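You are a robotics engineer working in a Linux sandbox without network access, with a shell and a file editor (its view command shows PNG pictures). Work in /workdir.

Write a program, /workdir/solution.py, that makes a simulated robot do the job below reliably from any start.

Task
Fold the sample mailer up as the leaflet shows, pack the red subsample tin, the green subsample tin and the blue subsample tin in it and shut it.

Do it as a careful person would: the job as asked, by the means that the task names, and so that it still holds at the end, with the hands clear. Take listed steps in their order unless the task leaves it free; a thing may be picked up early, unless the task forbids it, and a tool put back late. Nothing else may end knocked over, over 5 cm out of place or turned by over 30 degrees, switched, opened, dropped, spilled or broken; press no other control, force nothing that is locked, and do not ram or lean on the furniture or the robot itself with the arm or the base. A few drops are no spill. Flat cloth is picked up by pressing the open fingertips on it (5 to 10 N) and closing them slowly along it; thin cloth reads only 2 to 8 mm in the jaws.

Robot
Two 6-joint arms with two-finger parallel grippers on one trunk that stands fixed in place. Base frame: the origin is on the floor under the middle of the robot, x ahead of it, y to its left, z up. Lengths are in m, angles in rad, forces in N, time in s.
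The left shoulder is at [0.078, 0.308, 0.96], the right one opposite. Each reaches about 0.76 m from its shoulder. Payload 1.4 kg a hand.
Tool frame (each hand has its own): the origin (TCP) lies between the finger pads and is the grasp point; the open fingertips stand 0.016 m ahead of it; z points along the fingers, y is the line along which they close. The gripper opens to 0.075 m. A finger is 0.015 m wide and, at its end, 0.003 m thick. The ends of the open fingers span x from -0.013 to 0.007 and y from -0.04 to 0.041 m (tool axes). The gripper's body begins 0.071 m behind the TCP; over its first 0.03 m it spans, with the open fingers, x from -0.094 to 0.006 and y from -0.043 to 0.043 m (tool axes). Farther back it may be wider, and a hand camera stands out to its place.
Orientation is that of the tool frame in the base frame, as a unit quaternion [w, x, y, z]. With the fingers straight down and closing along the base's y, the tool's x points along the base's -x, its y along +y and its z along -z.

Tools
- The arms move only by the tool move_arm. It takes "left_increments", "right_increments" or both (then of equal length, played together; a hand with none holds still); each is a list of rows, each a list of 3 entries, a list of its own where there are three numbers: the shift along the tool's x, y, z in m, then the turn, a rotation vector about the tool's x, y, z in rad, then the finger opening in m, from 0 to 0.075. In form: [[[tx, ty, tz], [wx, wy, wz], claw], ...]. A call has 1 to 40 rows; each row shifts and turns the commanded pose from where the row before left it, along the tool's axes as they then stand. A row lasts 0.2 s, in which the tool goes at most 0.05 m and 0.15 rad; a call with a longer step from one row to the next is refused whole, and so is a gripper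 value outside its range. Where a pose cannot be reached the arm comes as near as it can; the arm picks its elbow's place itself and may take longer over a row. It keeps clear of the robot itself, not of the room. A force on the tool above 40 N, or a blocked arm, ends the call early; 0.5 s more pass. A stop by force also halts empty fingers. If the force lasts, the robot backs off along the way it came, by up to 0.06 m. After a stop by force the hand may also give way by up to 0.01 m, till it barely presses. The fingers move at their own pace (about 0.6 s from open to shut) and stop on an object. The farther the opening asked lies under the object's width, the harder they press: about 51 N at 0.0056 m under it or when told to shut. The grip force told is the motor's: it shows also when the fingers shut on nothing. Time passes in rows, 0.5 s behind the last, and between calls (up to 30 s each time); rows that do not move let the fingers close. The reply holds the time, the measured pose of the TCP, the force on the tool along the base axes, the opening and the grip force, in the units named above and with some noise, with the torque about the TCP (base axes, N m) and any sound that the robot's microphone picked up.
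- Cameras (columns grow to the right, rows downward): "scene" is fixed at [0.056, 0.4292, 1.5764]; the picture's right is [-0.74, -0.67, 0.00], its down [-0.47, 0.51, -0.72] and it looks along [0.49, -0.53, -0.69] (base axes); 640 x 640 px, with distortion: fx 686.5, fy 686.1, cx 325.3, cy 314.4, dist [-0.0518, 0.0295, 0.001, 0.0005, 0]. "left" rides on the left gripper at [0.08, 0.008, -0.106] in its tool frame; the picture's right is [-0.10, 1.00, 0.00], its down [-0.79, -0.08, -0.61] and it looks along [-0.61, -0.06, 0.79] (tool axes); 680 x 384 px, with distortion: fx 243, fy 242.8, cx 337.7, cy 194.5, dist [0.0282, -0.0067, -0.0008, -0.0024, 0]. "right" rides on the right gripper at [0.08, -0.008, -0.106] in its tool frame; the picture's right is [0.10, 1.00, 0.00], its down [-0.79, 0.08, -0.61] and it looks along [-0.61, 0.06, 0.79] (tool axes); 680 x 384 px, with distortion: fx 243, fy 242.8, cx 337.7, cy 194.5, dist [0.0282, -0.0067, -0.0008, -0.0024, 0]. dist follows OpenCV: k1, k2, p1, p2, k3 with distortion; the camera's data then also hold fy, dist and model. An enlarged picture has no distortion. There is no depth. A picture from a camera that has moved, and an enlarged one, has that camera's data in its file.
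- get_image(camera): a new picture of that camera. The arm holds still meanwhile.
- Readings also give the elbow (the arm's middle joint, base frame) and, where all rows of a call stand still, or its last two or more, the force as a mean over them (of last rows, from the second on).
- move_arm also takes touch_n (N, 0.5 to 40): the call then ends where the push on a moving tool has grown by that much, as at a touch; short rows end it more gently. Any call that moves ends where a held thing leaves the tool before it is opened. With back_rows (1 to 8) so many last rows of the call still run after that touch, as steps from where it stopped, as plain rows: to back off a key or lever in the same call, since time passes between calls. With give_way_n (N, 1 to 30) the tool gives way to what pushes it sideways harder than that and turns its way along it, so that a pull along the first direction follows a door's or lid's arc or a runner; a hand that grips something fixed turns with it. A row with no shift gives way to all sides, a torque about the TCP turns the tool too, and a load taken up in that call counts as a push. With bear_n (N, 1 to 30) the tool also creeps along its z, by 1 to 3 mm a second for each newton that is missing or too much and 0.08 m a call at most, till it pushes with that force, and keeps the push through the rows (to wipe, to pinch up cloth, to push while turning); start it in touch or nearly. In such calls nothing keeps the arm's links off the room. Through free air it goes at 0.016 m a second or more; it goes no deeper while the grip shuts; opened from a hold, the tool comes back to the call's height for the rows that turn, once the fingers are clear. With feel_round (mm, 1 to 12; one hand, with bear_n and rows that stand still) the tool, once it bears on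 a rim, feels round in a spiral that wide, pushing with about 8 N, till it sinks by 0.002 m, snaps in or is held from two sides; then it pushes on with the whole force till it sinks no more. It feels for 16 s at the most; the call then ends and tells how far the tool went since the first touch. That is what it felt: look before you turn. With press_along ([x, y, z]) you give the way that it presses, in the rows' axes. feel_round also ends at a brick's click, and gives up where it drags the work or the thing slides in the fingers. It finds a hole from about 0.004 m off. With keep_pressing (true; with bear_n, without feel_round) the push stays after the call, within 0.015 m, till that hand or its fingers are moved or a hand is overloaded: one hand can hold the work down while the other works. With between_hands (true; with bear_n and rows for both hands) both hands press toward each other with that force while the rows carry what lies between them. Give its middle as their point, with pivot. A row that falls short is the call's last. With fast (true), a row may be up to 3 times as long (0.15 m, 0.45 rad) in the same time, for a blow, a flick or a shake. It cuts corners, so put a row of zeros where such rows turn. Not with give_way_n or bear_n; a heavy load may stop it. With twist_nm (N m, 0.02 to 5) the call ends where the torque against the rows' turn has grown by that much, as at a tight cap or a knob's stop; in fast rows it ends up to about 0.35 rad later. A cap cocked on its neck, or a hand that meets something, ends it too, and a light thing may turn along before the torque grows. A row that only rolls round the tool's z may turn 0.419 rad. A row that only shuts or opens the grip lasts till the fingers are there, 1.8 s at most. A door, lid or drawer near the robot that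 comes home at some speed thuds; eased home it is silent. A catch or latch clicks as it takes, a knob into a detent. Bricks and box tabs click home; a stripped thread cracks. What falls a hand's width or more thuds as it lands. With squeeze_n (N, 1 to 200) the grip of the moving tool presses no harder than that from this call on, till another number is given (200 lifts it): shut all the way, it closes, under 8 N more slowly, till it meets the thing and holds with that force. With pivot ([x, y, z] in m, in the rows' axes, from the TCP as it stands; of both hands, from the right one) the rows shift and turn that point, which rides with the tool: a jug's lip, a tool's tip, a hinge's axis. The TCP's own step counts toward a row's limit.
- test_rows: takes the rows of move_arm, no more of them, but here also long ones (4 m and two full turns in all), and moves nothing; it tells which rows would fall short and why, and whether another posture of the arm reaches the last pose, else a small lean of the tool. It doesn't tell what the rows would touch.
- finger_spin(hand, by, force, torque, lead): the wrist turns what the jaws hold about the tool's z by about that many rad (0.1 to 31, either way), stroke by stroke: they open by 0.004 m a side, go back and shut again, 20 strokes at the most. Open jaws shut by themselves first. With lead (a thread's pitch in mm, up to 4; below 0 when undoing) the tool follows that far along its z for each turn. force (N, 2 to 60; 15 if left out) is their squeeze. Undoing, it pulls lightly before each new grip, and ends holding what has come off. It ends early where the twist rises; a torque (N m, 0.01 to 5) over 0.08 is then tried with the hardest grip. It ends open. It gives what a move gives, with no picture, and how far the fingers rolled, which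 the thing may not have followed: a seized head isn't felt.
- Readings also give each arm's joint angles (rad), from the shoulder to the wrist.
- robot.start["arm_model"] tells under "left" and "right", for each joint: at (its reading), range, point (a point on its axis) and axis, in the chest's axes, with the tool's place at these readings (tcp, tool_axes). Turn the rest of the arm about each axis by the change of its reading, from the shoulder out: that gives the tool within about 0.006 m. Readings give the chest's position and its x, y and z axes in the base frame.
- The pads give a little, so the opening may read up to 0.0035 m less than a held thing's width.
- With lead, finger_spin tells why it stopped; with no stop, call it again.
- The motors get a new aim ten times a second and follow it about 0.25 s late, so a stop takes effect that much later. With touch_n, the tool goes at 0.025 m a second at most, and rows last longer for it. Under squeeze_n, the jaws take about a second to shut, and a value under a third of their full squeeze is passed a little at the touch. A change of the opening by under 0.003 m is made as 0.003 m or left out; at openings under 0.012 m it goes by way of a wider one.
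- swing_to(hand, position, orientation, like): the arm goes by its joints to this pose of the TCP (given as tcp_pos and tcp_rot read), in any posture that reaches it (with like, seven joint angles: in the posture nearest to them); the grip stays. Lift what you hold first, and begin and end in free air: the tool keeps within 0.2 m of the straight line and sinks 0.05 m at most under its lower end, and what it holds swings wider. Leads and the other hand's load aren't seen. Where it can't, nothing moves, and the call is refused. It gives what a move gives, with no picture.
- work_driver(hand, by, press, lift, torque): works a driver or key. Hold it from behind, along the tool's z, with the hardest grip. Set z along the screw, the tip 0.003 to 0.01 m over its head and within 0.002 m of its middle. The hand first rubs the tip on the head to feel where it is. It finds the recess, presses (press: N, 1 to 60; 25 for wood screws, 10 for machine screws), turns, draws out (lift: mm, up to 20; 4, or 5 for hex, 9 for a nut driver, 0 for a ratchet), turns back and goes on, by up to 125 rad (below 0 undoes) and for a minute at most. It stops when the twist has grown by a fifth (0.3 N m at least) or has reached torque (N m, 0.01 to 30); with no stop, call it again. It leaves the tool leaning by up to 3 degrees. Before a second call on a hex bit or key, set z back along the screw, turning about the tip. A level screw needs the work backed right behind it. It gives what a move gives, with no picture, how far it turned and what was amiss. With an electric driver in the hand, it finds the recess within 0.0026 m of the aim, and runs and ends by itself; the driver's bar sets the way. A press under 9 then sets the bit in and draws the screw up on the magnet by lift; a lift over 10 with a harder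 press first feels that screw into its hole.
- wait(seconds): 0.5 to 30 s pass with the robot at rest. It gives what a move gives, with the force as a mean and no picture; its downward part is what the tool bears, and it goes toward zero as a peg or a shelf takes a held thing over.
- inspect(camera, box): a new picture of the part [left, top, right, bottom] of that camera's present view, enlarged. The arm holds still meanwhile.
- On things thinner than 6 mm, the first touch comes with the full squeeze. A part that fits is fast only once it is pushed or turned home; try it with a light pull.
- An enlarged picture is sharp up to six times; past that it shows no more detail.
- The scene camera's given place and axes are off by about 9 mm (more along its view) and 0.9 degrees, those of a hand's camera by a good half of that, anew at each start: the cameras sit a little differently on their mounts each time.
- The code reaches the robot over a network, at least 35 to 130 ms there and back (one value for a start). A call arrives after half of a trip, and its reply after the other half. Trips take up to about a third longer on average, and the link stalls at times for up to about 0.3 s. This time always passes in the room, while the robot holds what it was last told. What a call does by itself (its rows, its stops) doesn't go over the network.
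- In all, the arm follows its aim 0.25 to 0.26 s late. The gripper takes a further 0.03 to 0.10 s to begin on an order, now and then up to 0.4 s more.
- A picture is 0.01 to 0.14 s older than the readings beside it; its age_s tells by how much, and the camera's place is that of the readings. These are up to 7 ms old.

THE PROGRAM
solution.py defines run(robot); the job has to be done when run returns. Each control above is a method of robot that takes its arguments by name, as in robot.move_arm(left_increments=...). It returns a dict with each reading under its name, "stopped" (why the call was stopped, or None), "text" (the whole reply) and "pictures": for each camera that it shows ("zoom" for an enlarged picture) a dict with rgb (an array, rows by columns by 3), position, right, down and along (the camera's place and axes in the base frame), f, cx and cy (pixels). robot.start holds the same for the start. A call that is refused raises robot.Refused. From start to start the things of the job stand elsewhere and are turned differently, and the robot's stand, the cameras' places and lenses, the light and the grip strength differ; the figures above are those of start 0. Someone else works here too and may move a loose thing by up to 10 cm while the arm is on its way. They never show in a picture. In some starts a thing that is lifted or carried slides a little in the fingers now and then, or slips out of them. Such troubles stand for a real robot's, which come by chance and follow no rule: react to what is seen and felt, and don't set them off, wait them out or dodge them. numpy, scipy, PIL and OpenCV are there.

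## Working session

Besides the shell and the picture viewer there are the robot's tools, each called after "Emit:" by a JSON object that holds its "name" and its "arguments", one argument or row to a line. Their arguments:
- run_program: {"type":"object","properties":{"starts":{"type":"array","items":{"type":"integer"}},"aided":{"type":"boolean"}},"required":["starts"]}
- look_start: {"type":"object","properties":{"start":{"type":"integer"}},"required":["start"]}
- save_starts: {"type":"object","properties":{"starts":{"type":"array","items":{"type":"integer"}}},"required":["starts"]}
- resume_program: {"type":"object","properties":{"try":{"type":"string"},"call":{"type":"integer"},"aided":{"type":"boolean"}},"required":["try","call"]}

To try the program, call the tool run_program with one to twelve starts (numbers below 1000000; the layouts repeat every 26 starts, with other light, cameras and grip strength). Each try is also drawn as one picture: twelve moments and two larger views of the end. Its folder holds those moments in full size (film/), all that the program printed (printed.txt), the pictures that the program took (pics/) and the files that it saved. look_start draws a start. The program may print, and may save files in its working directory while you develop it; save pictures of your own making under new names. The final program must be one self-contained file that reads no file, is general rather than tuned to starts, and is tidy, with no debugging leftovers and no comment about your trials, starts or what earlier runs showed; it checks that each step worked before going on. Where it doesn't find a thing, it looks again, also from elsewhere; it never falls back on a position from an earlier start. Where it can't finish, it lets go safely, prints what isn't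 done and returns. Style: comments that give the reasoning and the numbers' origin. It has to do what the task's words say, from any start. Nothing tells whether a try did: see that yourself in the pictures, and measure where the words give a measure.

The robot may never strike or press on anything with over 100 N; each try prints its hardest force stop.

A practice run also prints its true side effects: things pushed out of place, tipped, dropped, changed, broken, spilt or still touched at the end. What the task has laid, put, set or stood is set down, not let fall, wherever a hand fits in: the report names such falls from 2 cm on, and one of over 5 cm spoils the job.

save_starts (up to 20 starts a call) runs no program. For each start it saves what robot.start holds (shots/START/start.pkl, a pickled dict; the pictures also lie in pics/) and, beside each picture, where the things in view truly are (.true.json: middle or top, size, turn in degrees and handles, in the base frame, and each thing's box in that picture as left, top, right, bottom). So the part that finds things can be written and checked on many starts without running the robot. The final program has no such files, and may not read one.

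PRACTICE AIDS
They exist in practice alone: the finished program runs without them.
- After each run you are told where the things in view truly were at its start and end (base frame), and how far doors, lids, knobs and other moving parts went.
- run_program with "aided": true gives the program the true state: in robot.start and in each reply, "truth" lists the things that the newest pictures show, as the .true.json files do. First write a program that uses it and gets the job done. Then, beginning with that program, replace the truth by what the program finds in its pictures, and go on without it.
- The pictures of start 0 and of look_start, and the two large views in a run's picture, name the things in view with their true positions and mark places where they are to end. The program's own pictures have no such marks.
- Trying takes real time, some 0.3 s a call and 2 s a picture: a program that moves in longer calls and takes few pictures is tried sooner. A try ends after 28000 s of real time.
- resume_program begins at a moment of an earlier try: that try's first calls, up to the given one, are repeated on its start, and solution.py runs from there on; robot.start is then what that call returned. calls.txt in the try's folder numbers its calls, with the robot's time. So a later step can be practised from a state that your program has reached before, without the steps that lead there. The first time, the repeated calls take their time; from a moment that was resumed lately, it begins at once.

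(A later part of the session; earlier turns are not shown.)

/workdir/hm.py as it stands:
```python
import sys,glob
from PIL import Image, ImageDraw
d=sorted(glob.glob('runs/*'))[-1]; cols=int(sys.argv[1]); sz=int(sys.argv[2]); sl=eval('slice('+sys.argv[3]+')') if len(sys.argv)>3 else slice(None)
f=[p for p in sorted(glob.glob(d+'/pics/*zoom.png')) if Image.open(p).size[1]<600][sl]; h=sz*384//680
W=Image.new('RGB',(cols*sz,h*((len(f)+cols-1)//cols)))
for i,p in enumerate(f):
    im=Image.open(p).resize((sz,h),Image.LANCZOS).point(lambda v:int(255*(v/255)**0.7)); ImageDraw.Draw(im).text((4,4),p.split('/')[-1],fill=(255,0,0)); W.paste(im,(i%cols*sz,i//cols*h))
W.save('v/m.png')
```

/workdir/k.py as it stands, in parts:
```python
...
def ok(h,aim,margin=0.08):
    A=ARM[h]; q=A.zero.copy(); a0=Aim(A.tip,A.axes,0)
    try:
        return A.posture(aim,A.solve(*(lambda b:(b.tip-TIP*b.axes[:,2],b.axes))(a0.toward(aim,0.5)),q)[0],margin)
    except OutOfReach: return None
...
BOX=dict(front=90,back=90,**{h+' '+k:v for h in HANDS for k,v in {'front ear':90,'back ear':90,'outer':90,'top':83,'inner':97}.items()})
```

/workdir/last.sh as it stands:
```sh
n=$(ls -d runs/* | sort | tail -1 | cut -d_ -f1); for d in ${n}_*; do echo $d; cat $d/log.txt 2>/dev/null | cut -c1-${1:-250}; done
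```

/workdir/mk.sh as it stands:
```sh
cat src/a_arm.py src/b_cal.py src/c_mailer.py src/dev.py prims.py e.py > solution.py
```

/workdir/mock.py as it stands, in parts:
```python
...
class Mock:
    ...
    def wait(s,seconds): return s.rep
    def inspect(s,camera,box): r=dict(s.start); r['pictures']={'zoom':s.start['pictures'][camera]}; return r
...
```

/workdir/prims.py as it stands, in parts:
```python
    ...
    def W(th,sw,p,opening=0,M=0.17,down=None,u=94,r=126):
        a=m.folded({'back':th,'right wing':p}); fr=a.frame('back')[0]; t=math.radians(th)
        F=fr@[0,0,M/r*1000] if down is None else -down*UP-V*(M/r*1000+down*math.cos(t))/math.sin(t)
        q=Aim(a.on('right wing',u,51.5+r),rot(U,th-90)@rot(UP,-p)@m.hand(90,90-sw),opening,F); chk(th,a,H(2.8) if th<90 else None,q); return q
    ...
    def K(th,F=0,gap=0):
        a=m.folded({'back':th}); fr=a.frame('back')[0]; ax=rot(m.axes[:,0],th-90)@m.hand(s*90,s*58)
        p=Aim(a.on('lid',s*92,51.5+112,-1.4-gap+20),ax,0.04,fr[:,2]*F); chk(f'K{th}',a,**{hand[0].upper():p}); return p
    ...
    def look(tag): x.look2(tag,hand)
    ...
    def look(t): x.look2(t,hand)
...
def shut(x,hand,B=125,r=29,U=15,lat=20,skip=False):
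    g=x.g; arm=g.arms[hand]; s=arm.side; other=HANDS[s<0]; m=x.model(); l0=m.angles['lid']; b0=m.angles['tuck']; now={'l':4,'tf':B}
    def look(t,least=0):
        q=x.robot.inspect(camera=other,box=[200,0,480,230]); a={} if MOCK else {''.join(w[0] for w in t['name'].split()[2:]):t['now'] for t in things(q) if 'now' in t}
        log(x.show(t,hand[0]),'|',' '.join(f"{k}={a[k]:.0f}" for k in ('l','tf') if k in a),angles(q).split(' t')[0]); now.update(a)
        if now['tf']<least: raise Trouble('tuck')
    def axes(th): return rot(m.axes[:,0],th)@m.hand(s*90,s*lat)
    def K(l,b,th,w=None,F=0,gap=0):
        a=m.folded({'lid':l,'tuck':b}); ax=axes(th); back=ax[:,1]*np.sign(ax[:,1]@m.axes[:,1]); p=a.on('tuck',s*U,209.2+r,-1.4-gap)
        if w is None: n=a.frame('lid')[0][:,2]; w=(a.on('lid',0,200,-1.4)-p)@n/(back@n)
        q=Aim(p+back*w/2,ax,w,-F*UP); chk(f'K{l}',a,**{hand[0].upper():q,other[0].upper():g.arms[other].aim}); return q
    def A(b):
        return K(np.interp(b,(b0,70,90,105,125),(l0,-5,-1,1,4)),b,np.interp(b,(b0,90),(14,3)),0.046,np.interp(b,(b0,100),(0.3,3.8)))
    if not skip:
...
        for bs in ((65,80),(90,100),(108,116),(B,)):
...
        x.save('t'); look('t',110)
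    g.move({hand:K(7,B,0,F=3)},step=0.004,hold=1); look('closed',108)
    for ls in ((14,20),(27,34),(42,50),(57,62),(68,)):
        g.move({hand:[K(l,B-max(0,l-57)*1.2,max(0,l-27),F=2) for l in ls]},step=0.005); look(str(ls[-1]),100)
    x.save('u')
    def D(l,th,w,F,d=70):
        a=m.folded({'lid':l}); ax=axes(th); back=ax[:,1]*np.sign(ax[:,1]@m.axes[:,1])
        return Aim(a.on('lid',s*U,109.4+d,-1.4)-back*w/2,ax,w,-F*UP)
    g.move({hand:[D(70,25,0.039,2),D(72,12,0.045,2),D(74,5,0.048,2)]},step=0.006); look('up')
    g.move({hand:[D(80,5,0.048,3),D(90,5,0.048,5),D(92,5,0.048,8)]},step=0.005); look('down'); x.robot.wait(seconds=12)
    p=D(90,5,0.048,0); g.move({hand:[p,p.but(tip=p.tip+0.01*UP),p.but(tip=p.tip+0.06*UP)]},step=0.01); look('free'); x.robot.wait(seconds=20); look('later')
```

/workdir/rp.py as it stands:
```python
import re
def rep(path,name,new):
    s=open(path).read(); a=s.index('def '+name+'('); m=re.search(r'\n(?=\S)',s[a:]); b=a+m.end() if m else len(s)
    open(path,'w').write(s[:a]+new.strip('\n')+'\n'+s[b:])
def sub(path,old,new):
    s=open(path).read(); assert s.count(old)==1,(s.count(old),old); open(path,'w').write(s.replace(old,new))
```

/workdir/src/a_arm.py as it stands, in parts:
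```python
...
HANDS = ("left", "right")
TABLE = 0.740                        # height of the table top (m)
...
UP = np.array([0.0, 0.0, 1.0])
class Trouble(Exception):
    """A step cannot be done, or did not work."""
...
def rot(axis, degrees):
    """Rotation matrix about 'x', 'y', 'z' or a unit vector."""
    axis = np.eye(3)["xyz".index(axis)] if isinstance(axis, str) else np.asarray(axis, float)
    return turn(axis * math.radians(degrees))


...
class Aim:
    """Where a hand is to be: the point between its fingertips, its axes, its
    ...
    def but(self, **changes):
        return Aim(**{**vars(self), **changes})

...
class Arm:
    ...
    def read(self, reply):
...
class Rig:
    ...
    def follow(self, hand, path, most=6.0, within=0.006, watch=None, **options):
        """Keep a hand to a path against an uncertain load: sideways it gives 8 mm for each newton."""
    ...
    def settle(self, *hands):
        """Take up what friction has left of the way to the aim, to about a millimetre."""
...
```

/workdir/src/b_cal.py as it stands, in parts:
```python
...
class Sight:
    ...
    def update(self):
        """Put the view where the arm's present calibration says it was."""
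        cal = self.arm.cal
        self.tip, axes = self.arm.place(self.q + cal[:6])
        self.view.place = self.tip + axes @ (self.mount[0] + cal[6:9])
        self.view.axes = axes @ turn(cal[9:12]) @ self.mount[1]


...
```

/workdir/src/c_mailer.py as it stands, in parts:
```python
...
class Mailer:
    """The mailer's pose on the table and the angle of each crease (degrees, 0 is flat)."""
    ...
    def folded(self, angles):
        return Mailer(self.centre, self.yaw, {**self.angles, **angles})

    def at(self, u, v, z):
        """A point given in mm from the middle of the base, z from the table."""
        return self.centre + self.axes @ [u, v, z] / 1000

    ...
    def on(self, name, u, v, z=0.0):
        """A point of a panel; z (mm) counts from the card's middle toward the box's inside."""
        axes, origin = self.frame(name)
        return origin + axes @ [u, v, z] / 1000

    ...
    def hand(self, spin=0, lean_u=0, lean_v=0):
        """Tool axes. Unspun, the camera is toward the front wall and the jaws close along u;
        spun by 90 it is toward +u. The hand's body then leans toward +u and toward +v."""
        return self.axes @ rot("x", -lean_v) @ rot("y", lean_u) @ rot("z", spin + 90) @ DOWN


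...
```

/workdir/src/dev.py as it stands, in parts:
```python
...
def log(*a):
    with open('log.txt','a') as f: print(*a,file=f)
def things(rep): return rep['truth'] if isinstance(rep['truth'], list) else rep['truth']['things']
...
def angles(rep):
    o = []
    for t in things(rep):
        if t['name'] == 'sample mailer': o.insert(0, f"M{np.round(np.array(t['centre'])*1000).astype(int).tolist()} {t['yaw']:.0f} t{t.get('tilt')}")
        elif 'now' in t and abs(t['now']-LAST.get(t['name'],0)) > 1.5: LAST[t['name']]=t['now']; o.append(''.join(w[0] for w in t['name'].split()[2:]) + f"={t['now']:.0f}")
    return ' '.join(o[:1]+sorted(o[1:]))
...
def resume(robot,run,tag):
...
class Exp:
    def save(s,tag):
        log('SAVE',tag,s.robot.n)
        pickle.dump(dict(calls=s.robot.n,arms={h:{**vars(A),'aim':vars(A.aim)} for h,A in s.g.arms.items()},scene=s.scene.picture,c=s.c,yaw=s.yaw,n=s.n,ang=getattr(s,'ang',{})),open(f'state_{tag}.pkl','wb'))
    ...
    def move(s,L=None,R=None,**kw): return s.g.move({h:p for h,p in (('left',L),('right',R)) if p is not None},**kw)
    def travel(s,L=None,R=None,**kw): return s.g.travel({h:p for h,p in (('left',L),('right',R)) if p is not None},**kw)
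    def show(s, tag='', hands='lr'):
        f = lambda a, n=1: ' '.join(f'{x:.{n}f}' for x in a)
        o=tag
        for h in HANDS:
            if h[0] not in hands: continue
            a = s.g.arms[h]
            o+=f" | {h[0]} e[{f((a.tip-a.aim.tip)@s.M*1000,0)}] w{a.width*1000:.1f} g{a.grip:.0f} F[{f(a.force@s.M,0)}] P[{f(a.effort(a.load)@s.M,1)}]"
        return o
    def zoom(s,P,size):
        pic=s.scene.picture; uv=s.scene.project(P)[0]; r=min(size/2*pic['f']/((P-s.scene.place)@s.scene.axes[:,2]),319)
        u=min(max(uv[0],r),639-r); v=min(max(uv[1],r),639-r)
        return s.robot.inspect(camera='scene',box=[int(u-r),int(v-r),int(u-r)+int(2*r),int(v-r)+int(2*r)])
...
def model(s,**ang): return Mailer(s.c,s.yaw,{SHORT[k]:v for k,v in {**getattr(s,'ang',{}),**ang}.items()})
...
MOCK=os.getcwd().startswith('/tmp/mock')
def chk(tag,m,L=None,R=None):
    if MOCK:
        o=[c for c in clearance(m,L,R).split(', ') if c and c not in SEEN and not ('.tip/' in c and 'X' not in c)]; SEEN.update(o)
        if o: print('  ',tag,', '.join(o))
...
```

View /workdir/v/m.png

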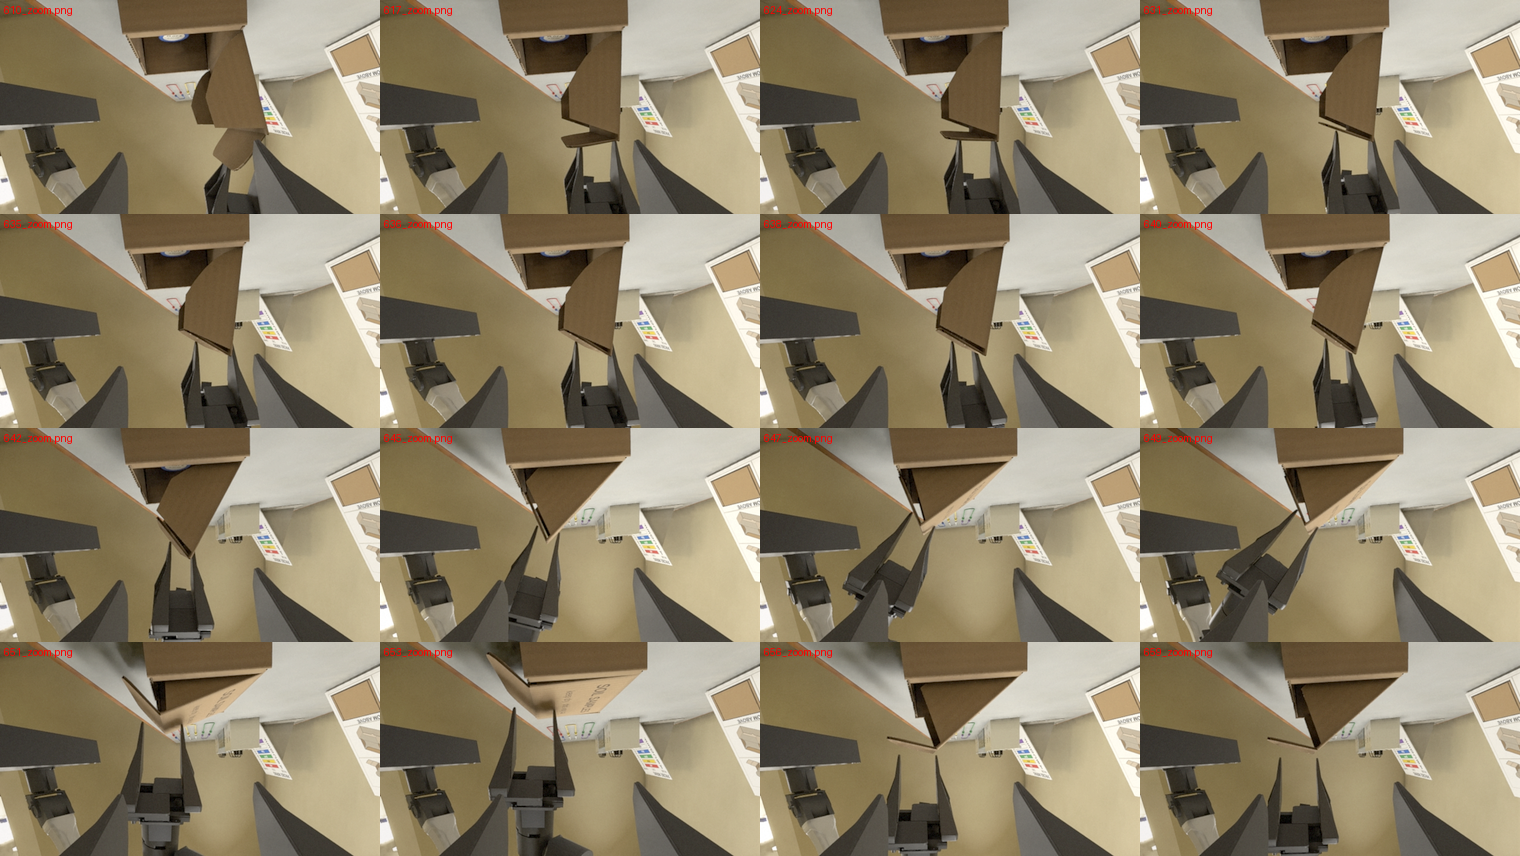

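```bash
cd /workdir && python3 - <<'EOF'
from rp import *
sub('prims.py',"    g.move({hand:K(7,B,0,F=3)},step=0.004,hold=1); look('closed',108)","    g.follow(hand,[K(4,B+4,3,0.044,5)],most=2.5,within=0.003); look('deeper',108)\n    g.move({hand:K(7,B+4,0,F=4.5)},step=0.004,hold=1); look('closed',108)")
sub('prims.py',"[K(l,B-max(0,l-57)*1.2,max(0,l-27),F=2) for l in ls]","[K(l,B+4,max(0,l-30),F=np.interp(l,(10,40),(4.5,2.5))) for l in ls]")
sub('prims.py',"((14,20),(27,34),(42,50),(57,62),(68,))","((14,20),(27,34),(42,50),(57,62),(69,))")
EOF
cat > e.py <<'EOF'
def run(robot):
    x=resume(robot,'095','t')
    try: shut(x,'right',skip=True)
    except Trouble as e: log(e)
    x.save('v')
EOF
sh mk.sh; python3 mock.py 15 | tail -1
```

```text
15 ok 12 18
```

Emit:
{"name": "resume_program", "arguments": {
  "try": "095_start15",
  "call": 562,
  "aided": true
}}

```text
start 15: the program ran to its end; ended at 755 s after 6 calls; force stops 0; side effects: mailer lid is still touched; mailer flap is still touched; picture: runs/096_start15/film.png
truly, at the start (base frame, m): sample mailer middle [0.427, -0.042, 0.741], turned -97.0 degrees; subsample tin middle [0.498, 0.216, 0.749], turned -120.0 degrees; sample mailer inside top [0.431, -0.042, 0.743], turned -97.0 degrees; subsample tin middle [0.609, 0.157, 0.749], turned -179.0 degrees; subsample tin middle [0.563, -0.313, 0.749], turned -100.0 degrees; sample mailer left front ear middle [0.361, 0.079, 0.741], turned to -0.0 degrees (shut 90.0, open 0.0); sample mailer left inner wall middle [0.448, 0.144, 0.741], turned to -0.0 degrees (shut 90.0, open 0.0); sample mailer left wall top middle [0.445, 0.112, 0.741], turned to -0.0 degrees (shut 90.0, open 0.0); sample mailer left outer wall middle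 [0.441, 0.08, 0.741], turned to -0.0 degrees (shut 90.0, open 0.0); sample mailer right front ear middle [0.336, -0.144, 0.741], turned to -0.0 degrees (shut 90.0, open 0.0); sample mailer front wall middle [0.347, -0.032, 0.741], turned to 0.0 degrees (shut 90.0, open 0.0); sample mailer right outer wall middle [0.413, -0.163, 0.741], turned to -0.0 degrees (shut 90.0, open 0.0); sample mailer left back ear middle [0.518, 0.061, 0.741], turned to 0.0 degrees (shut 90.0, open 0.0); sample mailer right wall top middle [0.409, -0.195, 0.741], turned to -0.0 degrees (shut 90.0, open 0.0); sample mailer right inner wall middle [0.406, -0.227, 0.741], turned to -0.0 degrees (shut 90.0, open 0.0); sample mailer right back ear middle [0.493, -0.162, 0.741], turned to 0.0 degrees (shut 90.0, open 0.0)
truly, at the end (base frame, m): sample mailer middle [0.451, -0.047, 0.741], turned -95.0 degrees; subsample tin middle [0.448, 0.0, 0.752], turned 155.0 degrees; sample mailer inside top [0.455, -0.047, 0.743], turned -95.0 degrees; subsample tin middle [0.447, -0.042, 0.752], turned 92.0 degrees; subsample tin middle [0.437, -0.093, 0.752], turned -16.0 degrees; sample mailer tuck flap middle [0.434, -0.045, 0.869], turned to 103.9 degrees (shut 90.0, open 0.0); sample mailer lid middle [0.477, -0.049, 0.843], turned to 28.3 degrees (shut 90.0, open 0.0); sample mailer right lid wing middle [0.451, -0.125, 0.833], turned to 100.4 degrees (shut 90.0, open 0.0); sample mailer left lid wing middle [0.466, 0.032, 0.833], turned to 95.2 degrees (shut 90.0, open 0.0); sample mailer right wall top middle [0.442, -0.137, 0.8], turned to 83.1 degrees (shut 90.0, open 0.0); sample mailer back wall middle [0.501, -0.052, 0.771], turned to 90.9 degrees (shut 90.0, open 0.0); sample mailer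 front wall middle [0.4, -0.042, 0.77], turned to 90.6 degrees (shut 90.0, open 0.0); sample mailer right inner wall middle [0.442, -0.133, 0.772], turned to 96.1 degrees (shut 90.0, open 0.0); sample mailer right outer wall middle [0.442, -0.14, 0.771], turned to 89.6 degrees (shut 90.0, open 0.0); sample mailer left wall top middle [0.459, 0.043, 0.8], turned to 81.4 degrees (shut 90.0, open 0.0); sample mailer right front ear middle [0.413, -0.134, 0.769], turned to 89.4 degrees (shut 90.0, open 0.0)
truly, parts that move: sample mailer left front ear turns from 90 (shut) to 0 (open) degrees: -0 at the start, -0 to 89.5 on the way, 89.5 at the end; sample mailer left inner wall turns from 90 (shut) to 0 (open) degrees: -0 at the start, -0 to 97.7 on the way, 97.7 at the end; sample mailer left wall top turns from 90 (shut) to 0 (open) degrees: -0 at the start, -0 to 81.5 on the way, 81.4 at the end; sample mailer left outer wall turns from 90 (shut) to 0 (open) degrees: -0 at the start, -0 to 89.6 on the way, 89.6 at the end; sample mailer right front ear turns from 90 (shut) to 0 (open) degrees: -0 at the start, -0 to 89.5 on the way, 89.4 at the end; sample mailer front wall turns from 90 (shut) to 0 (open) degrees: 0 at the start, 0 to 90.6 on the way, 90.6 at the end; sample mailer right outer wall turns from 90 (shut) to 0 (open) degrees: -0 at the start, -0 to 89.6 on the way, 89.6 at the end; sample mailer left back ear turns from 90 (shut) to 0 (open) degrees: 0 at the start, 0 to 89.5 on the way, 89.5 at the end
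```

```bash
cd /workdir && sh last.sh; python3 hm.py 4 380
```

```text
runs/096_start15
deeper | r e[-2 -13 -3] w43.4 g2 F[-1 -2 8] P[-0.9 2.2 -4.4] | l=26 tf=116 M[439, -45, 747] -97
STOPPED stopped in row 5 (right hand): the held thing left the tool; the comma
closed | r e[0 0 0] w25.1 g1 F[-1 -0 2] P[0.0 0.0 -4.5] | l=28 tf=104 M[451, -47, 741] -95
tuck
SAVE v 568
```

View /workdir/v/m.png

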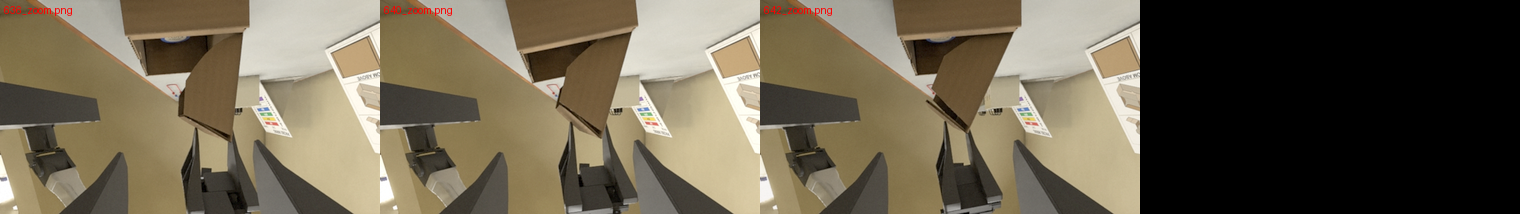

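```bash
cd /workdir && python3 - <<'EOF'
from rp import *
sub('prims.py',"    g.follow(hand,[K(4,B+4,3,0.044,5)],most=2.5,within=0.003); look('deeper',108)\n    g.move({hand:K(7,B+4,0,F=4.5)},step=0.004,hold=1); look('closed',108)","    g.move({hand:K(7,B,0,F=3)},step=0.004,hold=1); look('closed',108)")
sub('prims.py',"[K(l,B+4,max(0,l-30),F=np.interp(l,(10,40),(4.5,2.5))) for l in ls]","[K(l,B,max(0,l-30),F=2).but(opening=0.0257) for l in ls]")
EOF
sh mk.sh; python3 mock.py 15 | tail -1
```

```text
15 ok 9 16
```

Emit:
{"name": "resume_program", "arguments": {
  "try": "095_start15",
  "call": 562,
  "aided": true
}}

```text
start 15: the program ran to its end; ended at 757 s after 8 calls; force stops 0; side effects: mailer lid is still touched; mailer flap is still touched; picture: runs/097_start15/film.png
truly, at the start (base frame, m): sample mailer middle [0.427, -0.042, 0.741], turned -97.0 degrees; subsample tin middle [0.498, 0.216, 0.749], turned -120.0 degrees; sample mailer inside top [0.431, -0.042, 0.743], turned -97.0 degrees; subsample tin middle [0.609, 0.157, 0.749], turned -179.0 degrees; subsample tin middle [0.563, -0.313, 0.749], turned -100.0 degrees; sample mailer left front ear middle [0.361, 0.079, 0.741], turned to -0.0 degrees (shut 90.0, open 0.0); sample mailer left inner wall middle [0.448, 0.144, 0.741], turned to -0.0 degrees (shut 90.0, open 0.0); sample mailer left wall top middle [0.445, 0.112, 0.741], turned to -0.0 degrees (shut 90.0, open 0.0); sample mailer left outer wall middle [0.441, 0.08, 0.741], turned to -0.0 degrees (shut 90.0, open 0.0); sample mailer right front ear middle [0.336, -0.144, 0.741], turned to -0.0 degrees (shut 90.0, open 0.0); sample mailer front wall middle [0.347, -0.032, 0.741], turned to 0.0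 degrees (shut 90.0, open 0.0); sample mailer right outer wall middle [0.413, -0.163, 0.741], turned to -0.0 degrees (shut 90.0, open 0.0); sample mailer left back ear middle [0.518, 0.061, 0.741], turned to 0.0 degrees (shut 90.0, open 0.0); sample mailer right wall top middle [0.409, -0.195, 0.741], turned to -0.0 degrees (shut 90.0, open 0.0); sample mailer right inner wall middle [0.406, -0.227, 0.741], turned to -0.0 degrees (shut 90.0, open 0.0); sample mailer right back ear middle [0.493, -0.162, 0.741], turned to 0.0 degrees (shut 90.0, open 0.0)
truly, at the end (base frame, m): sample mailer middle [0.447, -0.048, 0.741], turned -98.0 degrees; subsample tin middle [0.438, -0.095, 0.752], turned -17.0 degrees; sample mailer tuck flap middle [0.401, -0.042, 0.827], turned to 96.3 degrees (shut 90.0, open 0.0); sample mailer lid middle [0.454, -0.049, 0.825], turned to 58.3 degrees (shut 90.0, open 0.0); sample mailer right lid wing middle [0.433, -0.125, 0.807], turned to 100.5 degrees (shut 90.0, open 0.0); sample mailer front wall middle [0.396, -0.041, 0.77], turned to 90.6 degrees (shut 90.0, open 0.0); sample mailer right wall top middle [0.435, -0.137, 0.8], turned to 83.2 degrees (shut 90.0, open 0.0); sample mailer right front ear middle [0.406, -0.133, 0.769], turned to 89.5 degrees (shut 90.0, open 0.0); sample mailer right inner wall middle [0.435, -0.134, 0.772], turned to 96.0 degrees (shut 90.0, open 0.0); sample mailer left lid wing middle [0.454, 0.032, 0.807], turned to 95.2 degrees (shut 90.0, open 0.0); sample mailer right outer wall middle [0.434, -0.141, 0.771], turned to 89.6 degrees (shut 90.0, open 0.0); sample mailer back wall middle [0.497, -0.055, 0.771], turned to 91.1 degrees (shut 90.0, open 0.0); sample mailer left wall top middle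 [0.459, 0.042, 0.8], turned to 81.5 degrees (shut 90.0, open 0.0); sample mailer right back ear middle [0.463, -0.141, 0.769], turned to 89.5 degrees (shut 90.0, open 0.0); sample mailer left inner wall middle [0.458, 0.038, 0.772], turned to 97.7 degrees (shut 90.0, open 0.0); sample mailer left outer wall middle [0.459, 0.045, 0.771], turned to 89.6 degrees (shut 90.0, open 0.0)
truly, parts that move: sample mailer left front ear turns from 90 (shut) to 0 (open) degrees: -0 at the start, -0 to -0 on the way, -0 at the end; sample mailer left inner wall turns from 90 (shut) to 0 (open) degrees: -0 at the start, -0 to 97.7 on the way, 97.7 at the end; sample mailer left wall top turns from 90 (shut) to 0 (open) degrees: -0 at the start, -0 to 81.5 on the way, 81.5 at the end; sample mailer left outer wall turns from 90 (shut) to 0 (open) degrees: -0 at the start, -0 to 89.6 on the way, 89.6 at the end; sample mailer right front ear turns from 90 (shut) to 0 (open) degrees: -0 at the start, -0 to 89.5 on the way, 89.5 at the end; sample mailer front wall turns from 90 (shut) to 0 (open) degrees: 0 at the start, 0 to 90.6 on the way, 90.6 at the end; sample mailer right outer wall turns from 90 (shut) to 0 (open) degrees: -0 at the start, -0 to 89.6 on the way, 89.6 at the end; sample mailer left back ear turns from 90 (shut) to 0 (open) degrees: 0 at the start, 0 to 0 on the way, 0 at the end
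```

```bash
cd /workdir && sh last.sh; python3 hm.py 4 380
```

```text
runs/097_start15
closed | r e[-2 -9 2] w26.7 g0 F[-4 6 4] P[0.0 -0.0 -3.0] | l=14 tf=112 M[438, -45, 741] -97
20 | r e[-2 -2 7] w26.1 g2 F[-4 6 5] P[0.0 -0.0 -2.0] | l=20 tf=112 M[438, -45, 741] -97
34 | r e[-2 -2 12] w26.4 g5 F[-3 4 6] P[-0.0 0.0 -2.0] | l=30 tf=109 M[438, -45, 741] -97
50 | r e[0 -10 -1] w26.3 g3 F[-4 4 2] P[-0.0 0.0 -2.0] | l=58 tf=96 M[446, -48, 741] -98
tuck
SAVE v 570
```

View /workdir/v/m.png

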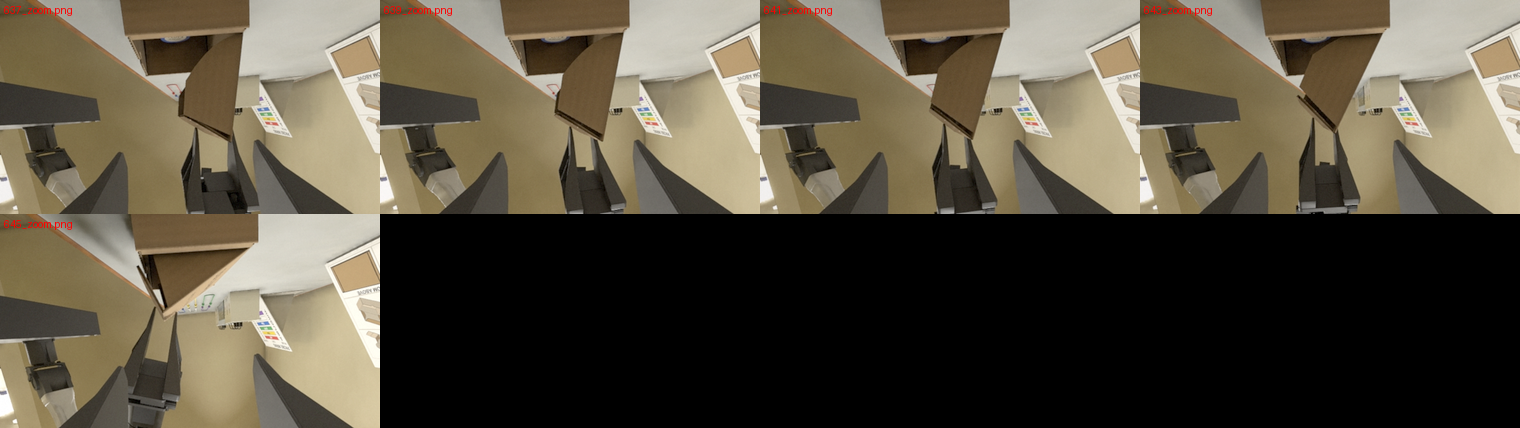

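```bash
cd /workdir && sed -n '570,573p' runs/095_start15/calls.txt | cut -c1-120; python3 - <<'EOF'
from rp import *
sub('prims.py',"[K(l,B,max(0,l-30),F=2).but(opening=0.0257) for l in ls]","[K(l,B,max(0,l-27),F=2).but(**({'opening':0.0265} if l>52 else {})) for l in ls]")
sub('prims.py',"if now['tf']<least: raise Trouble('tuck')","if now['tf']<least and least<100: raise Trouble('tuck')")
EOF
cat > e.py <<'EOF'
class Skip:
    def __init__(s,robot,n): s._r=robot; s.k=n; s.start=robot.start; s.Refused=robot.Refused
    def __getattr__(s,name):
        if name=='adopt': return getattr(s._r,name)
        def call(**kw):
            s.k-=1
            return {'stopped':None,**s.start} if s.k>=0 else getattr(s._r,name)(**kw)
        return call
def run(robot):
    x=resume(robot,'095','t'); x.robot._r=Skip(robot,8)
    try: shut(x,'right',skip=True)
    except Trouble as e: log(e)
    x.save('v')
EOF
sh mk.sh; python3 mock.py 15 | tail -1
```

```text
570 757.5 s move_arm
571 757.6 s inspect
572 759.0 s move_arm
573 759.1 s inspect
15 ok 5 9
```

Emit:
{"name": "resume_program", "arguments": {
  "try": "095_start15",
  "call": 571,
  "aided": true
}}

```text
start 15: the program ran to its end; ended at 801 s after 13 calls; force stops 0; side effects: none; picture: runs/098_start15/film.png
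truly, at the start (base frame, m): sample mailer middle [0.427, -0.042, 0.741], turned -97.0 degrees; subsample tin middle [0.498, 0.216, 0.749], turned -120.0 degrees; sample mailer inside top [0.431, -0.042, 0.743], turned -97.0 degrees; subsample tin middle [0.609, 0.157, 0.749], turned -179.0 degrees; subsample tin middle [0.563, -0.313, 0.749], turned -100.0 degrees; sample mailer left front ear middle [0.361, 0.079, 0.741], turned to -0.0 degrees (shut 90.0, open 0.0); sample mailer left inner wall middle [0.448, 0.144, 0.741], turned to -0.0 degrees (shut 90.0, open 0.0); sample mailer left wall top middle [0.445, 0.112, 0.741], turned to -0.0 degrees (shut 90.0, open 0.0); sample mailer left outer wall middle [0.441, 0.08, 0.741], turned to -0.0 degrees (shut 90.0, open 0.0); sample mailer right front ear middle [0.336, -0.144, 0.741], turned to -0.0 degrees (shut 90.0, open 0.0); sample mailer front wall middle [0.347, -0.032, 0.741], turned to 0.0 degrees (shut 90.0, open 0.0); sample mailer right outer wall middle [0.413, -0.163, 0.741], turned to -0.0 degrees (shut 90.0, open 0.0); sample mailer left back ear middle [0.518, 0.061, 0.741], turned to 0.0 degrees (shut 90.0, open 0.0); sample mailer right wall top middle [0.409, -0.195, 0.741], turned to -0.0 degrees (shut 90.0, open 0.0); sample mailer right inner wall middle [0.406, -0.227, 0.741], turned to -0.0 degrees (shut 90.0, open 0.0); sample mailer right back ear middle [0.493, -0.162, 0.741], turned to 0.0 degrees (shut 90.0, open 0.0)
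truly, at the end (base frame, m): sample mailer middle [0.454, -0.047, 0.741], turned -99.0 degrees; subsample tin middle [0.454, -0.043, 0.752], turned 89.0 degrees; subsample tin middle [0.443, -0.095, 0.752], turned -18.0 degrees; sample mailer tuck flap middle [0.4, -0.039, 0.85], turned to 53.0 degrees (shut 90.0, open 0.0); sample mailer lid middle [0.464, -0.049, 0.829], turned to 53.2 degrees (shut 90.0, open 0.0); sample mailer right lid wing middle [0.44, -0.124, 0.812], turned to 100.3 degrees (shut 90.0, open 0.0); sample mailer front wall middle [0.404, -0.039, 0.77], turned to 90.9 degrees (shut 90.0, open 0.0); sample mailer right wall top middle [0.441, -0.136, 0.8], turned to 83.1 degrees (shut 90.0, open 0.0); sample mailer right front ear middle [0.412, -0.132, 0.769], turned to 89.5 degrees (shut 90.0, open 0.0); sample mailer left lid wing middle [0.463, 0.033, 0.812], turned to 95.1 degrees (shut 90.0, open 0.0); sample mailer right inner wall middle [0.441, -0.132, 0.772], turned to 96.1 degrees (shut 90.0, open 0.0); sample mailer right outer wall middle [0.44, -0.14, 0.771], turned to 89.6 degrees (shut 90.0, open 0.0); sample mailer left wall top middle [0.468, 0.042, 0.8], turned to 81.5 degrees (shut 90.0, open 0.0); sample mailer right back ear middle [0.469, -0.14, 0.769], turned to 89.5 degrees (shut 90.0, open 0.0); sample mailer back wall middle [0.504, -0.055, 0.771], turned to 91.3 degrees (shut 90.0, open 0.0); sample mailer left inner wall middle [0.467, 0.038, 0.772], turned to 97.7 degrees (shut 90.0, open 0.0)
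truly, parts that move: sample mailer left front ear turns from 90 (shut) to 0 (open) degrees: -0 at the start, -0 to -0 on the way, -0 at the end; sample mailer left inner wall turns from 90 (shut) to 0 (open) degrees: -0 at the start, -0 to 97.7 on the way, 97.7 at the end; sample mailer left wall top turns from 90 (shut) to 0 (open) degrees: -0 at the start, -0 to 81.5 on the way, 81.5 at the end; sample mailer left outer wall turns from 90 (shut) to 0 (open) degrees: -0 at the start, -0 to -0 on the way, -0 at the end; sample mailer right front ear turns from 90 (shut) to 0 (open) degrees: -0 at the start, -0 to 89.5 on the way, 89.5 at the end; sample mailer front wall turns from 90 (shut) to 0 (open) degrees: 0 at the start, 0 to 91.3 on the way, 90.9 at the end; sample mailer right outer wall turns from 90 (shut) to 0 (open) degrees: -0 at the start, -0 to 89.6 on the way, 89.6 at the end; sample mailer left back ear turns from 90 (shut) to 0 (open) degrees: 0 at the start, 0 to 0 on the way, 0 at the end
```

```bash
cd /workdir && sh last.sh | tail -9; python3 hm.py 4 380
```

```text
STOPPED stopped in row 4 (right hand): the held thing left the tool; the comma
62 | r e[0 0 0] w24.2 g1 F[-1 1 0] P[-0.0 0.0 -2.0] | l=70 tf=84 M[450, -47, 742] -96
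69 | r e[1 -9 -8] w27.4 g1 F[-0 0 3] P[0.0 0.0 -2.0] | l=79 tf=76 M[452, -47, 741] -96
SAVE u 574
up | r e[-4 10 3] w48.4 g0 F[2 -5 1] P[0.0 0.0 -2.0] | l=74 tf=66 M[456, -47, 741] -98
down | r e[-3 7 7] w48.4 g0 F[-0 -1 16] P[0.0 -0.0 -8.0] | l=86 tf=47 M[455, -47, 741] -98
free | r e[1 2 3] w48.4 g0 F[-0 -1 -2] P[0.0 0.0 0.0] | l=53 tf=53 M[454, -47, 741] -99
later | r e[1 2 3] w48.4 g0 F[-0 -1 -2] P[0.0 0.0 0.0] | l=53 tf=53 M[454, -47, 741] -99
SAVE v 583
```

View /workdir/v/m.png

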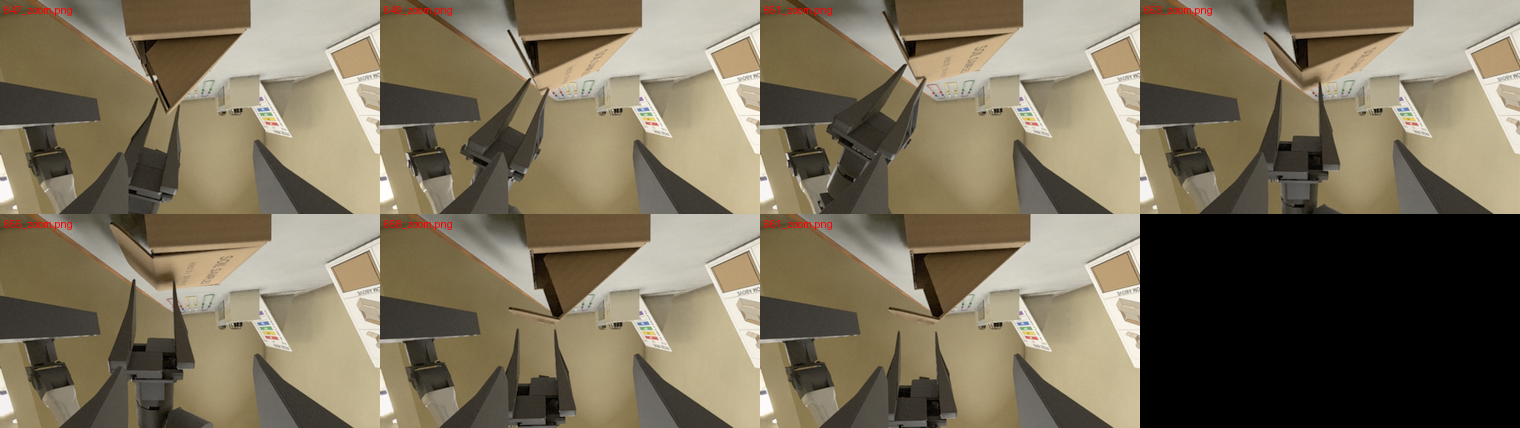

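```bash
cd /workdir && cat > s1.py <<'EOF'
from rp import *
rep('prims.py','shut','''
def shut(x,hand,B=120,r=31,U=0,lat=20,skip=False):
    g=x.g; arm=g.arms[hand]; s=arm.side; other=HANDS[s<0]; m=x.model(); l0=m.angles['lid']; b0=m.angles['tuck']; now={'l':4,'tf':B}; V=m.axes[:,1]
    def look(t,least=0):
        q=x.zoom(x.W(0,0,70),0.3); q2=x.robot.inspect(camera=hand,box=[120,0,560,300]); a={}
        for rep in (q,q2):
            if not MOCK: a.update({''.join(w[0] for w in t['name'].split()[2:]):t['now'] for t in things(rep) if 'now' in t})
        log(x.show(t),'|',' '.join(f"{k}={a[k]:.0f}" for k in ('l','tf') if k in a),angles(q).split(' t')[0]); now.update(a)
        if now['tf']<least: raise Trouble('tuck')
    def axes(th): return rot(m.axes[:,0],th)@m.hand(s*90,s*lat)
    def K(l,b,th,w,F=0,gap=0,tilt=0):
        a=m.folded({'lid':l,'tuck':b}); ax=axes(th); back=ax[:,1]*np.sign(ax[:,1]@m.axes[:,1]); p=a.on('tuck',s*U,209.2+r,-1.4-gap)
        q=Aim(p+back*w/2,ax,w,-F*rot(m.axes[:,0],tilt)@UP); chk(f'K{l}',a,**{hand[0].upper():q,other[0].upper():g.arms[other].aim}); return q
    def A(b):
        return K(np.interp(b,(b0,70,90,105,125),(l0,-5,-1,1,4)),b,np.interp(b,(b0,90),(14,3)),0.046,np.interp(b,(b0,100),(0.3,3.8)))
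    if not skip:
        p=K(l0,b0,14,0.046,0,8); q=p.but(tip=p.tip+0.025*UP); g.travel({hand:q.but(tip=q.tip+s*0.15*m.axes[:,0]-0.02*m.axes[:,1])}); g.move({hand:[q,p]}); g.settle(hand); look('at')
        for bs in ((65,80),(90,100),(108,116),(B,)):
            g.follow(hand,[A(b) for b in bs],most=2.5,within=0.003,step=0.006); look(f'bent {bs[-1]}',bs[-1]-20)
        x.save('t')
    def Fence(u,gap,F=0,z=36):
        p=Aim(m.at(-s*u,58.9+gap,z),m.hand(0,-s*58),0,-F*V); chk('F',m.folded({'lid':6,'tuck':116}),**{hand[0].upper():arm.aim,other[0].upper():p}); return p
    g.move({other:g.arms[other].aim.but(tip=m.at(-s*190,20,130))}); g.travel({other:Fence(150,25,z=70)}); g.move({other:[Fence(60,20,z=45),Fence(12,10)]}); g.move({other:[Fence(12,0),Fence(12,0,0.8)]},step=0.003); look('fence')
    x.save('t2')
    for ls in ((12,20),(27,34),(42,50),(57,62),(69,)):
        g.move({hand:[K(l,B,max(2,l-30),0.039,4.2,tilt=l*0.8) for l in ls],other:Fence(12,0,np.interp(ls[-1],(30,60),(0.8,2)))},step=0.005); look(str(ls[-1]),95)
    x.save('u')
    def D(l,th,w,F,d=70):
        a=m.folded({'lid':l}); ax=axes(th); back=ax[:,1]*np.sign(ax[:,1]@m.axes[:,1])
        return Aim(a.on('lid',s*U,109.4+d,-1.4)-back*w/2,ax,w,-F*UP)
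    g.move({hand:[D(71,25,0.042,2),D(73,12,0.045,2),D(75,5,0.048,2)],other:[Fence(12,0,0.5),Fence(12,6)]},step=0.006); look('up')
    g.move({other:[Fence(60,20,z=45),Fence(150,25,z=70)]}); g.travel({other:Aim(x.W(-s*175,-10,150),rot(UP,6*s)@m.hand(-s*90,-s*68),0.075)}); x.save('w')
    g.move({hand:[D(80,5,0.048,3),D(90,5,0.048,5),D(92,5,0.048,8)]},step=0.005); look('down'); x.robot.wait(seconds=12)
    p=D(90,5,0.048,0); g.move({hand:[p,p.but(tip=p.tip+0.01*UP),p.but(tip=p.tip+0.06*UP)]},step=0.01); look('free'); x.robot.wait(seconds=20); look('later')
''')
EOF
python3 s1.py; cat > e.py <<'EOF'
def run(robot):
    x=resume(robot,'095','t')
    try: shut(x,'right',skip=True,U=12)
    except Trouble as e: log(e)
    x.save('v')
EOF
sh mk.sh; python3 mock.py 15 v | grep -v '|'
```

```text
   F R.tip/tuck X6
the left hand cannot reach [0.539 0.094 0.81 ]
SAVE v 563
15 ok 1 1
```

```bash
cd /workdir && cat > s1.py <<'EOF'
exec(open('k.py').read())
for x,y,yaw in ((0.438,-0.045,-97),(0.415,-0.03,-97),(0.40,-0.03,-90)):
  m=Mailer([x,y,TABLE],yaw,{**BOX,'left wing':97,'right wing':97,'lid':5,'tuck':116})
  for h in HANDS:
    s=ARM[h].side; print(x,yaw,h)
    for lean in (35,45,55,65):
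        row=''
        for yw in (-20,-10,0,10,20):
            a=Aim(m.at(s*15,59,36),rot(UP,-s*yw)@m.hand(0,s*lean),0); q=ok(h,a,0.03)
            row+=f' {yw}:'+('--' if q is None else str(np.round(np.degrees(q)[2:]).astype(int).tolist()))
        print('  ',lean,row)
EOF
python3 s1.py
```

```text
0.438 -97 left
   35  -20:-- -10:-- 0:-- 10:[52, 42, 60, 34] 20:[67, 29, 63, 45]
   45  -20:-- -10:-- 0:[40, 48, 47, 22] 10:[63, 28, 51, 35] 20:[78, 13, 55, 47]
   55  -20:-- -10:-- 0:[49, 38, 37, 24] 10:[71, 14, 42, 38] 20:[86, -4, 48, 51]
   65  -20:-- -10:-- 0:[55, 25, 28, 28] 10:[77, -3, 33, 45] 20:[91, -23, 41, 57]
0.438 -97 right
   35  -20:[42, 64, 55, 3] -10:[61, 48, 56, 15] 0:[74, 35, 58, 26] 10:[85, 23, 61, 37] 20:[94, 14, 65, 48]
   45  -20:[42, 64, 45, 0] -10:[65, 43, 46, 13] 0:[80, 25, 48, 26] 10:[93, 11, 52, 39] 20:[103, -2, 57, 50]
   55  -20:[38, 66, 35, -4] -10:[67, 38, 35, 12] 0:[85, 15, 38, 28] 10:[99, -4, 43, 42] 20:[109, -19, 50, 54]
   65  -20:[26, 74, 25, -9] -10:[68, 33, 25, 12] 0:[89, 2, 29, 32] 10:[103, -21, 35, 48] 20:[114, -38, 43, 60]
0.415 -97 left
   35  -20:-- -10:-- 0:[52, 48, 57, 22] 10:[67, 34, 60, 33] 20:[79, 23, 63, 44]
   45  -20:-- -10:[30, 64, 45, 9] 0:[59, 39, 47, 22] 10:[76, 22, 50, 34] 20:[88, 8, 55, 46]
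   55  -20:-- -10:[32, 60, 35, 7] 0:[64, 30, 37, 23] 10:[82, 9, 41, 37] 20:[95, -8, 47, 50]
   65  -20:-- -10:[31, 59, 25, 5] 0:[68, 19, 27, 26] 10:[87, -8, 33, 44] 20:[100, -27, 40, 57]
0.415 -97 right
   35  -20:[57, 55, 55, 6] -10:[71, 41, 56, 18] 0:[83, 29, 58, 29] 10:[92, 19, 62, 40] 20:[101, 9, 66, 51]
   45  -20:[57, 54, 45, 3] -10:[75, 35, 46, 16] 0:[89, 19, 49, 29] 10:[100, 5, 53, 42] 20:[109, -7, 59, 53]
   55  -20:[56, 54, 35, 0] -10:[77, 29, 36, 16] 0:[93, 8, 39, 31] 10:[106, -10, 44, 45] 20:[115, -24, 52, 57]
   65  -20:[52, 57, 25, -4] -10:[79, 22, 26, 17] 0:[97, -6, 30, 36] 10:[110, -28, 37, 51] 20:[119, -44, 45, 63]
0.4 -90 left
   35  -20:[37, 64, 55, 7] -10:[58, 47, 56, 19] 0:[72, 34, 59, 30] 10:[83, 23, 62, 41] 20:[92, 13, 67, 52]
   45  -20:[39, 62, 45, 5] -10:[63, 40, 46, 18] 0:[79, 23, 49, 31] 10:[91, 9, 54, 43] 20:[101, -3, 59, 54]
   55  -20:[38, 61, 35, 2] -10:[67, 33, 36, 18] 0:[85, 11, 40, 33] 10:[98, -7, 45, 46] 20:[108, -21, 53, 58]
   65  -20:[32, 64, 25, -2] -10:[69, 25, 26, 20] 0:[89, -4, 31, 39] 10:[102, -25, 38, 53] 20:[112, -41, 46, 64]
0.4 -90 right
   35  -20:[52, 61, 55, 0] -10:[67, 47, 55, 11] 0:[79, 35, 57, 23] 10:[90, 23, 60, 34] 20:[99, 13, 64, 45]
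   45  -20:[49, 63, 45, -4] -10:[69, 44, 45, 9] 0:[84, 27, 47, 22] 10:[96, 12, 50, 35] 20:[106, -1, 55, 47]
   55  -20:[44, 67, 35, -9] -10:[70, 41, 35, 7] 0:[87, 18, 37, 23] 10:[101, -1, 41, 37] 20:[112, -18, 47, 50]
   65  -20:[32, 78, 26, -16] -10:[69, 39, 25, 5] 0:[90, 8, 27, 26] 10:[105, -17, 32, 43] 20:[116, -37, 40, 56]
```

```bash
cd /workdir && python3 - <<'EOF'
from rp import *
sub('prims.py',"def Fence(u,gap,F=0,z=36):\n        p=Aim(m.at(-s*u,58.9+gap,z),m.hand(0,-s*58),0,-F*V)","def Fence(u,gap,F=0,z=36):\n        p=Aim(m.at(-s*u,58.9+gap,z),rot(UP,s*np.interp(u,(60,120),(0,15)))@m.hand(0,-s*58),0,-F*V)")
sub('prims.py',"g.travel({other:Fence(150,25,z=70)}); g.move({other:[Fence(60,20,z=45),Fence(12,10)]})","g.travel({other:Fence(150,12,z=70)}); g.move({other:[Fence(110,12,z=50),Fence(60,8,z=40),Fence(12,7)]})")
sub('prims.py',"g.move({other:[Fence(60,20,z=45),Fence(150,25,z=70)]})","g.move({other:[Fence(60,8,z=40),Fence(110,12,z=50),Fence(150,12,z=70)]})")
EOF
sh mk.sh; python3 mock.py 15 v | grep -v '|'
```

```text
   F R.tip/tuck X6
   F L.fing/back 0, L.fing/lid 0, L.body/back 0, L.body/lid 0, L.body/left back ear 1, L.body/left outer X26, L.body/left top 4, L.body/left inner 5, L.body/left wing 2
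SAVE t2 568
   K12 R.tip/tuck X27
   K20 R.tip/tuck X31
   K27 R.tip/tuck X29
   F R.tip/lid X2, R.tip/tuck X23, R.fing/lid X3, R.fing/tuck 0
   K42 L.body/left wing 3
   F R.tip/tuck X8, R.fing/tuck X5
   K62 L.fing/lid 1
   F R.tip/tuck X10, R.fing/tuck X1
   K69 L.body/lid 1
SAVE u 583
   F L.fing/back 6, L.fing/lid 6, L.body/back 6, L.body/lid 6
   F R.fing/tuck X4, R.body/tuck X5
SAVE w 588
SAVE v 598
15 ok 14 28
```

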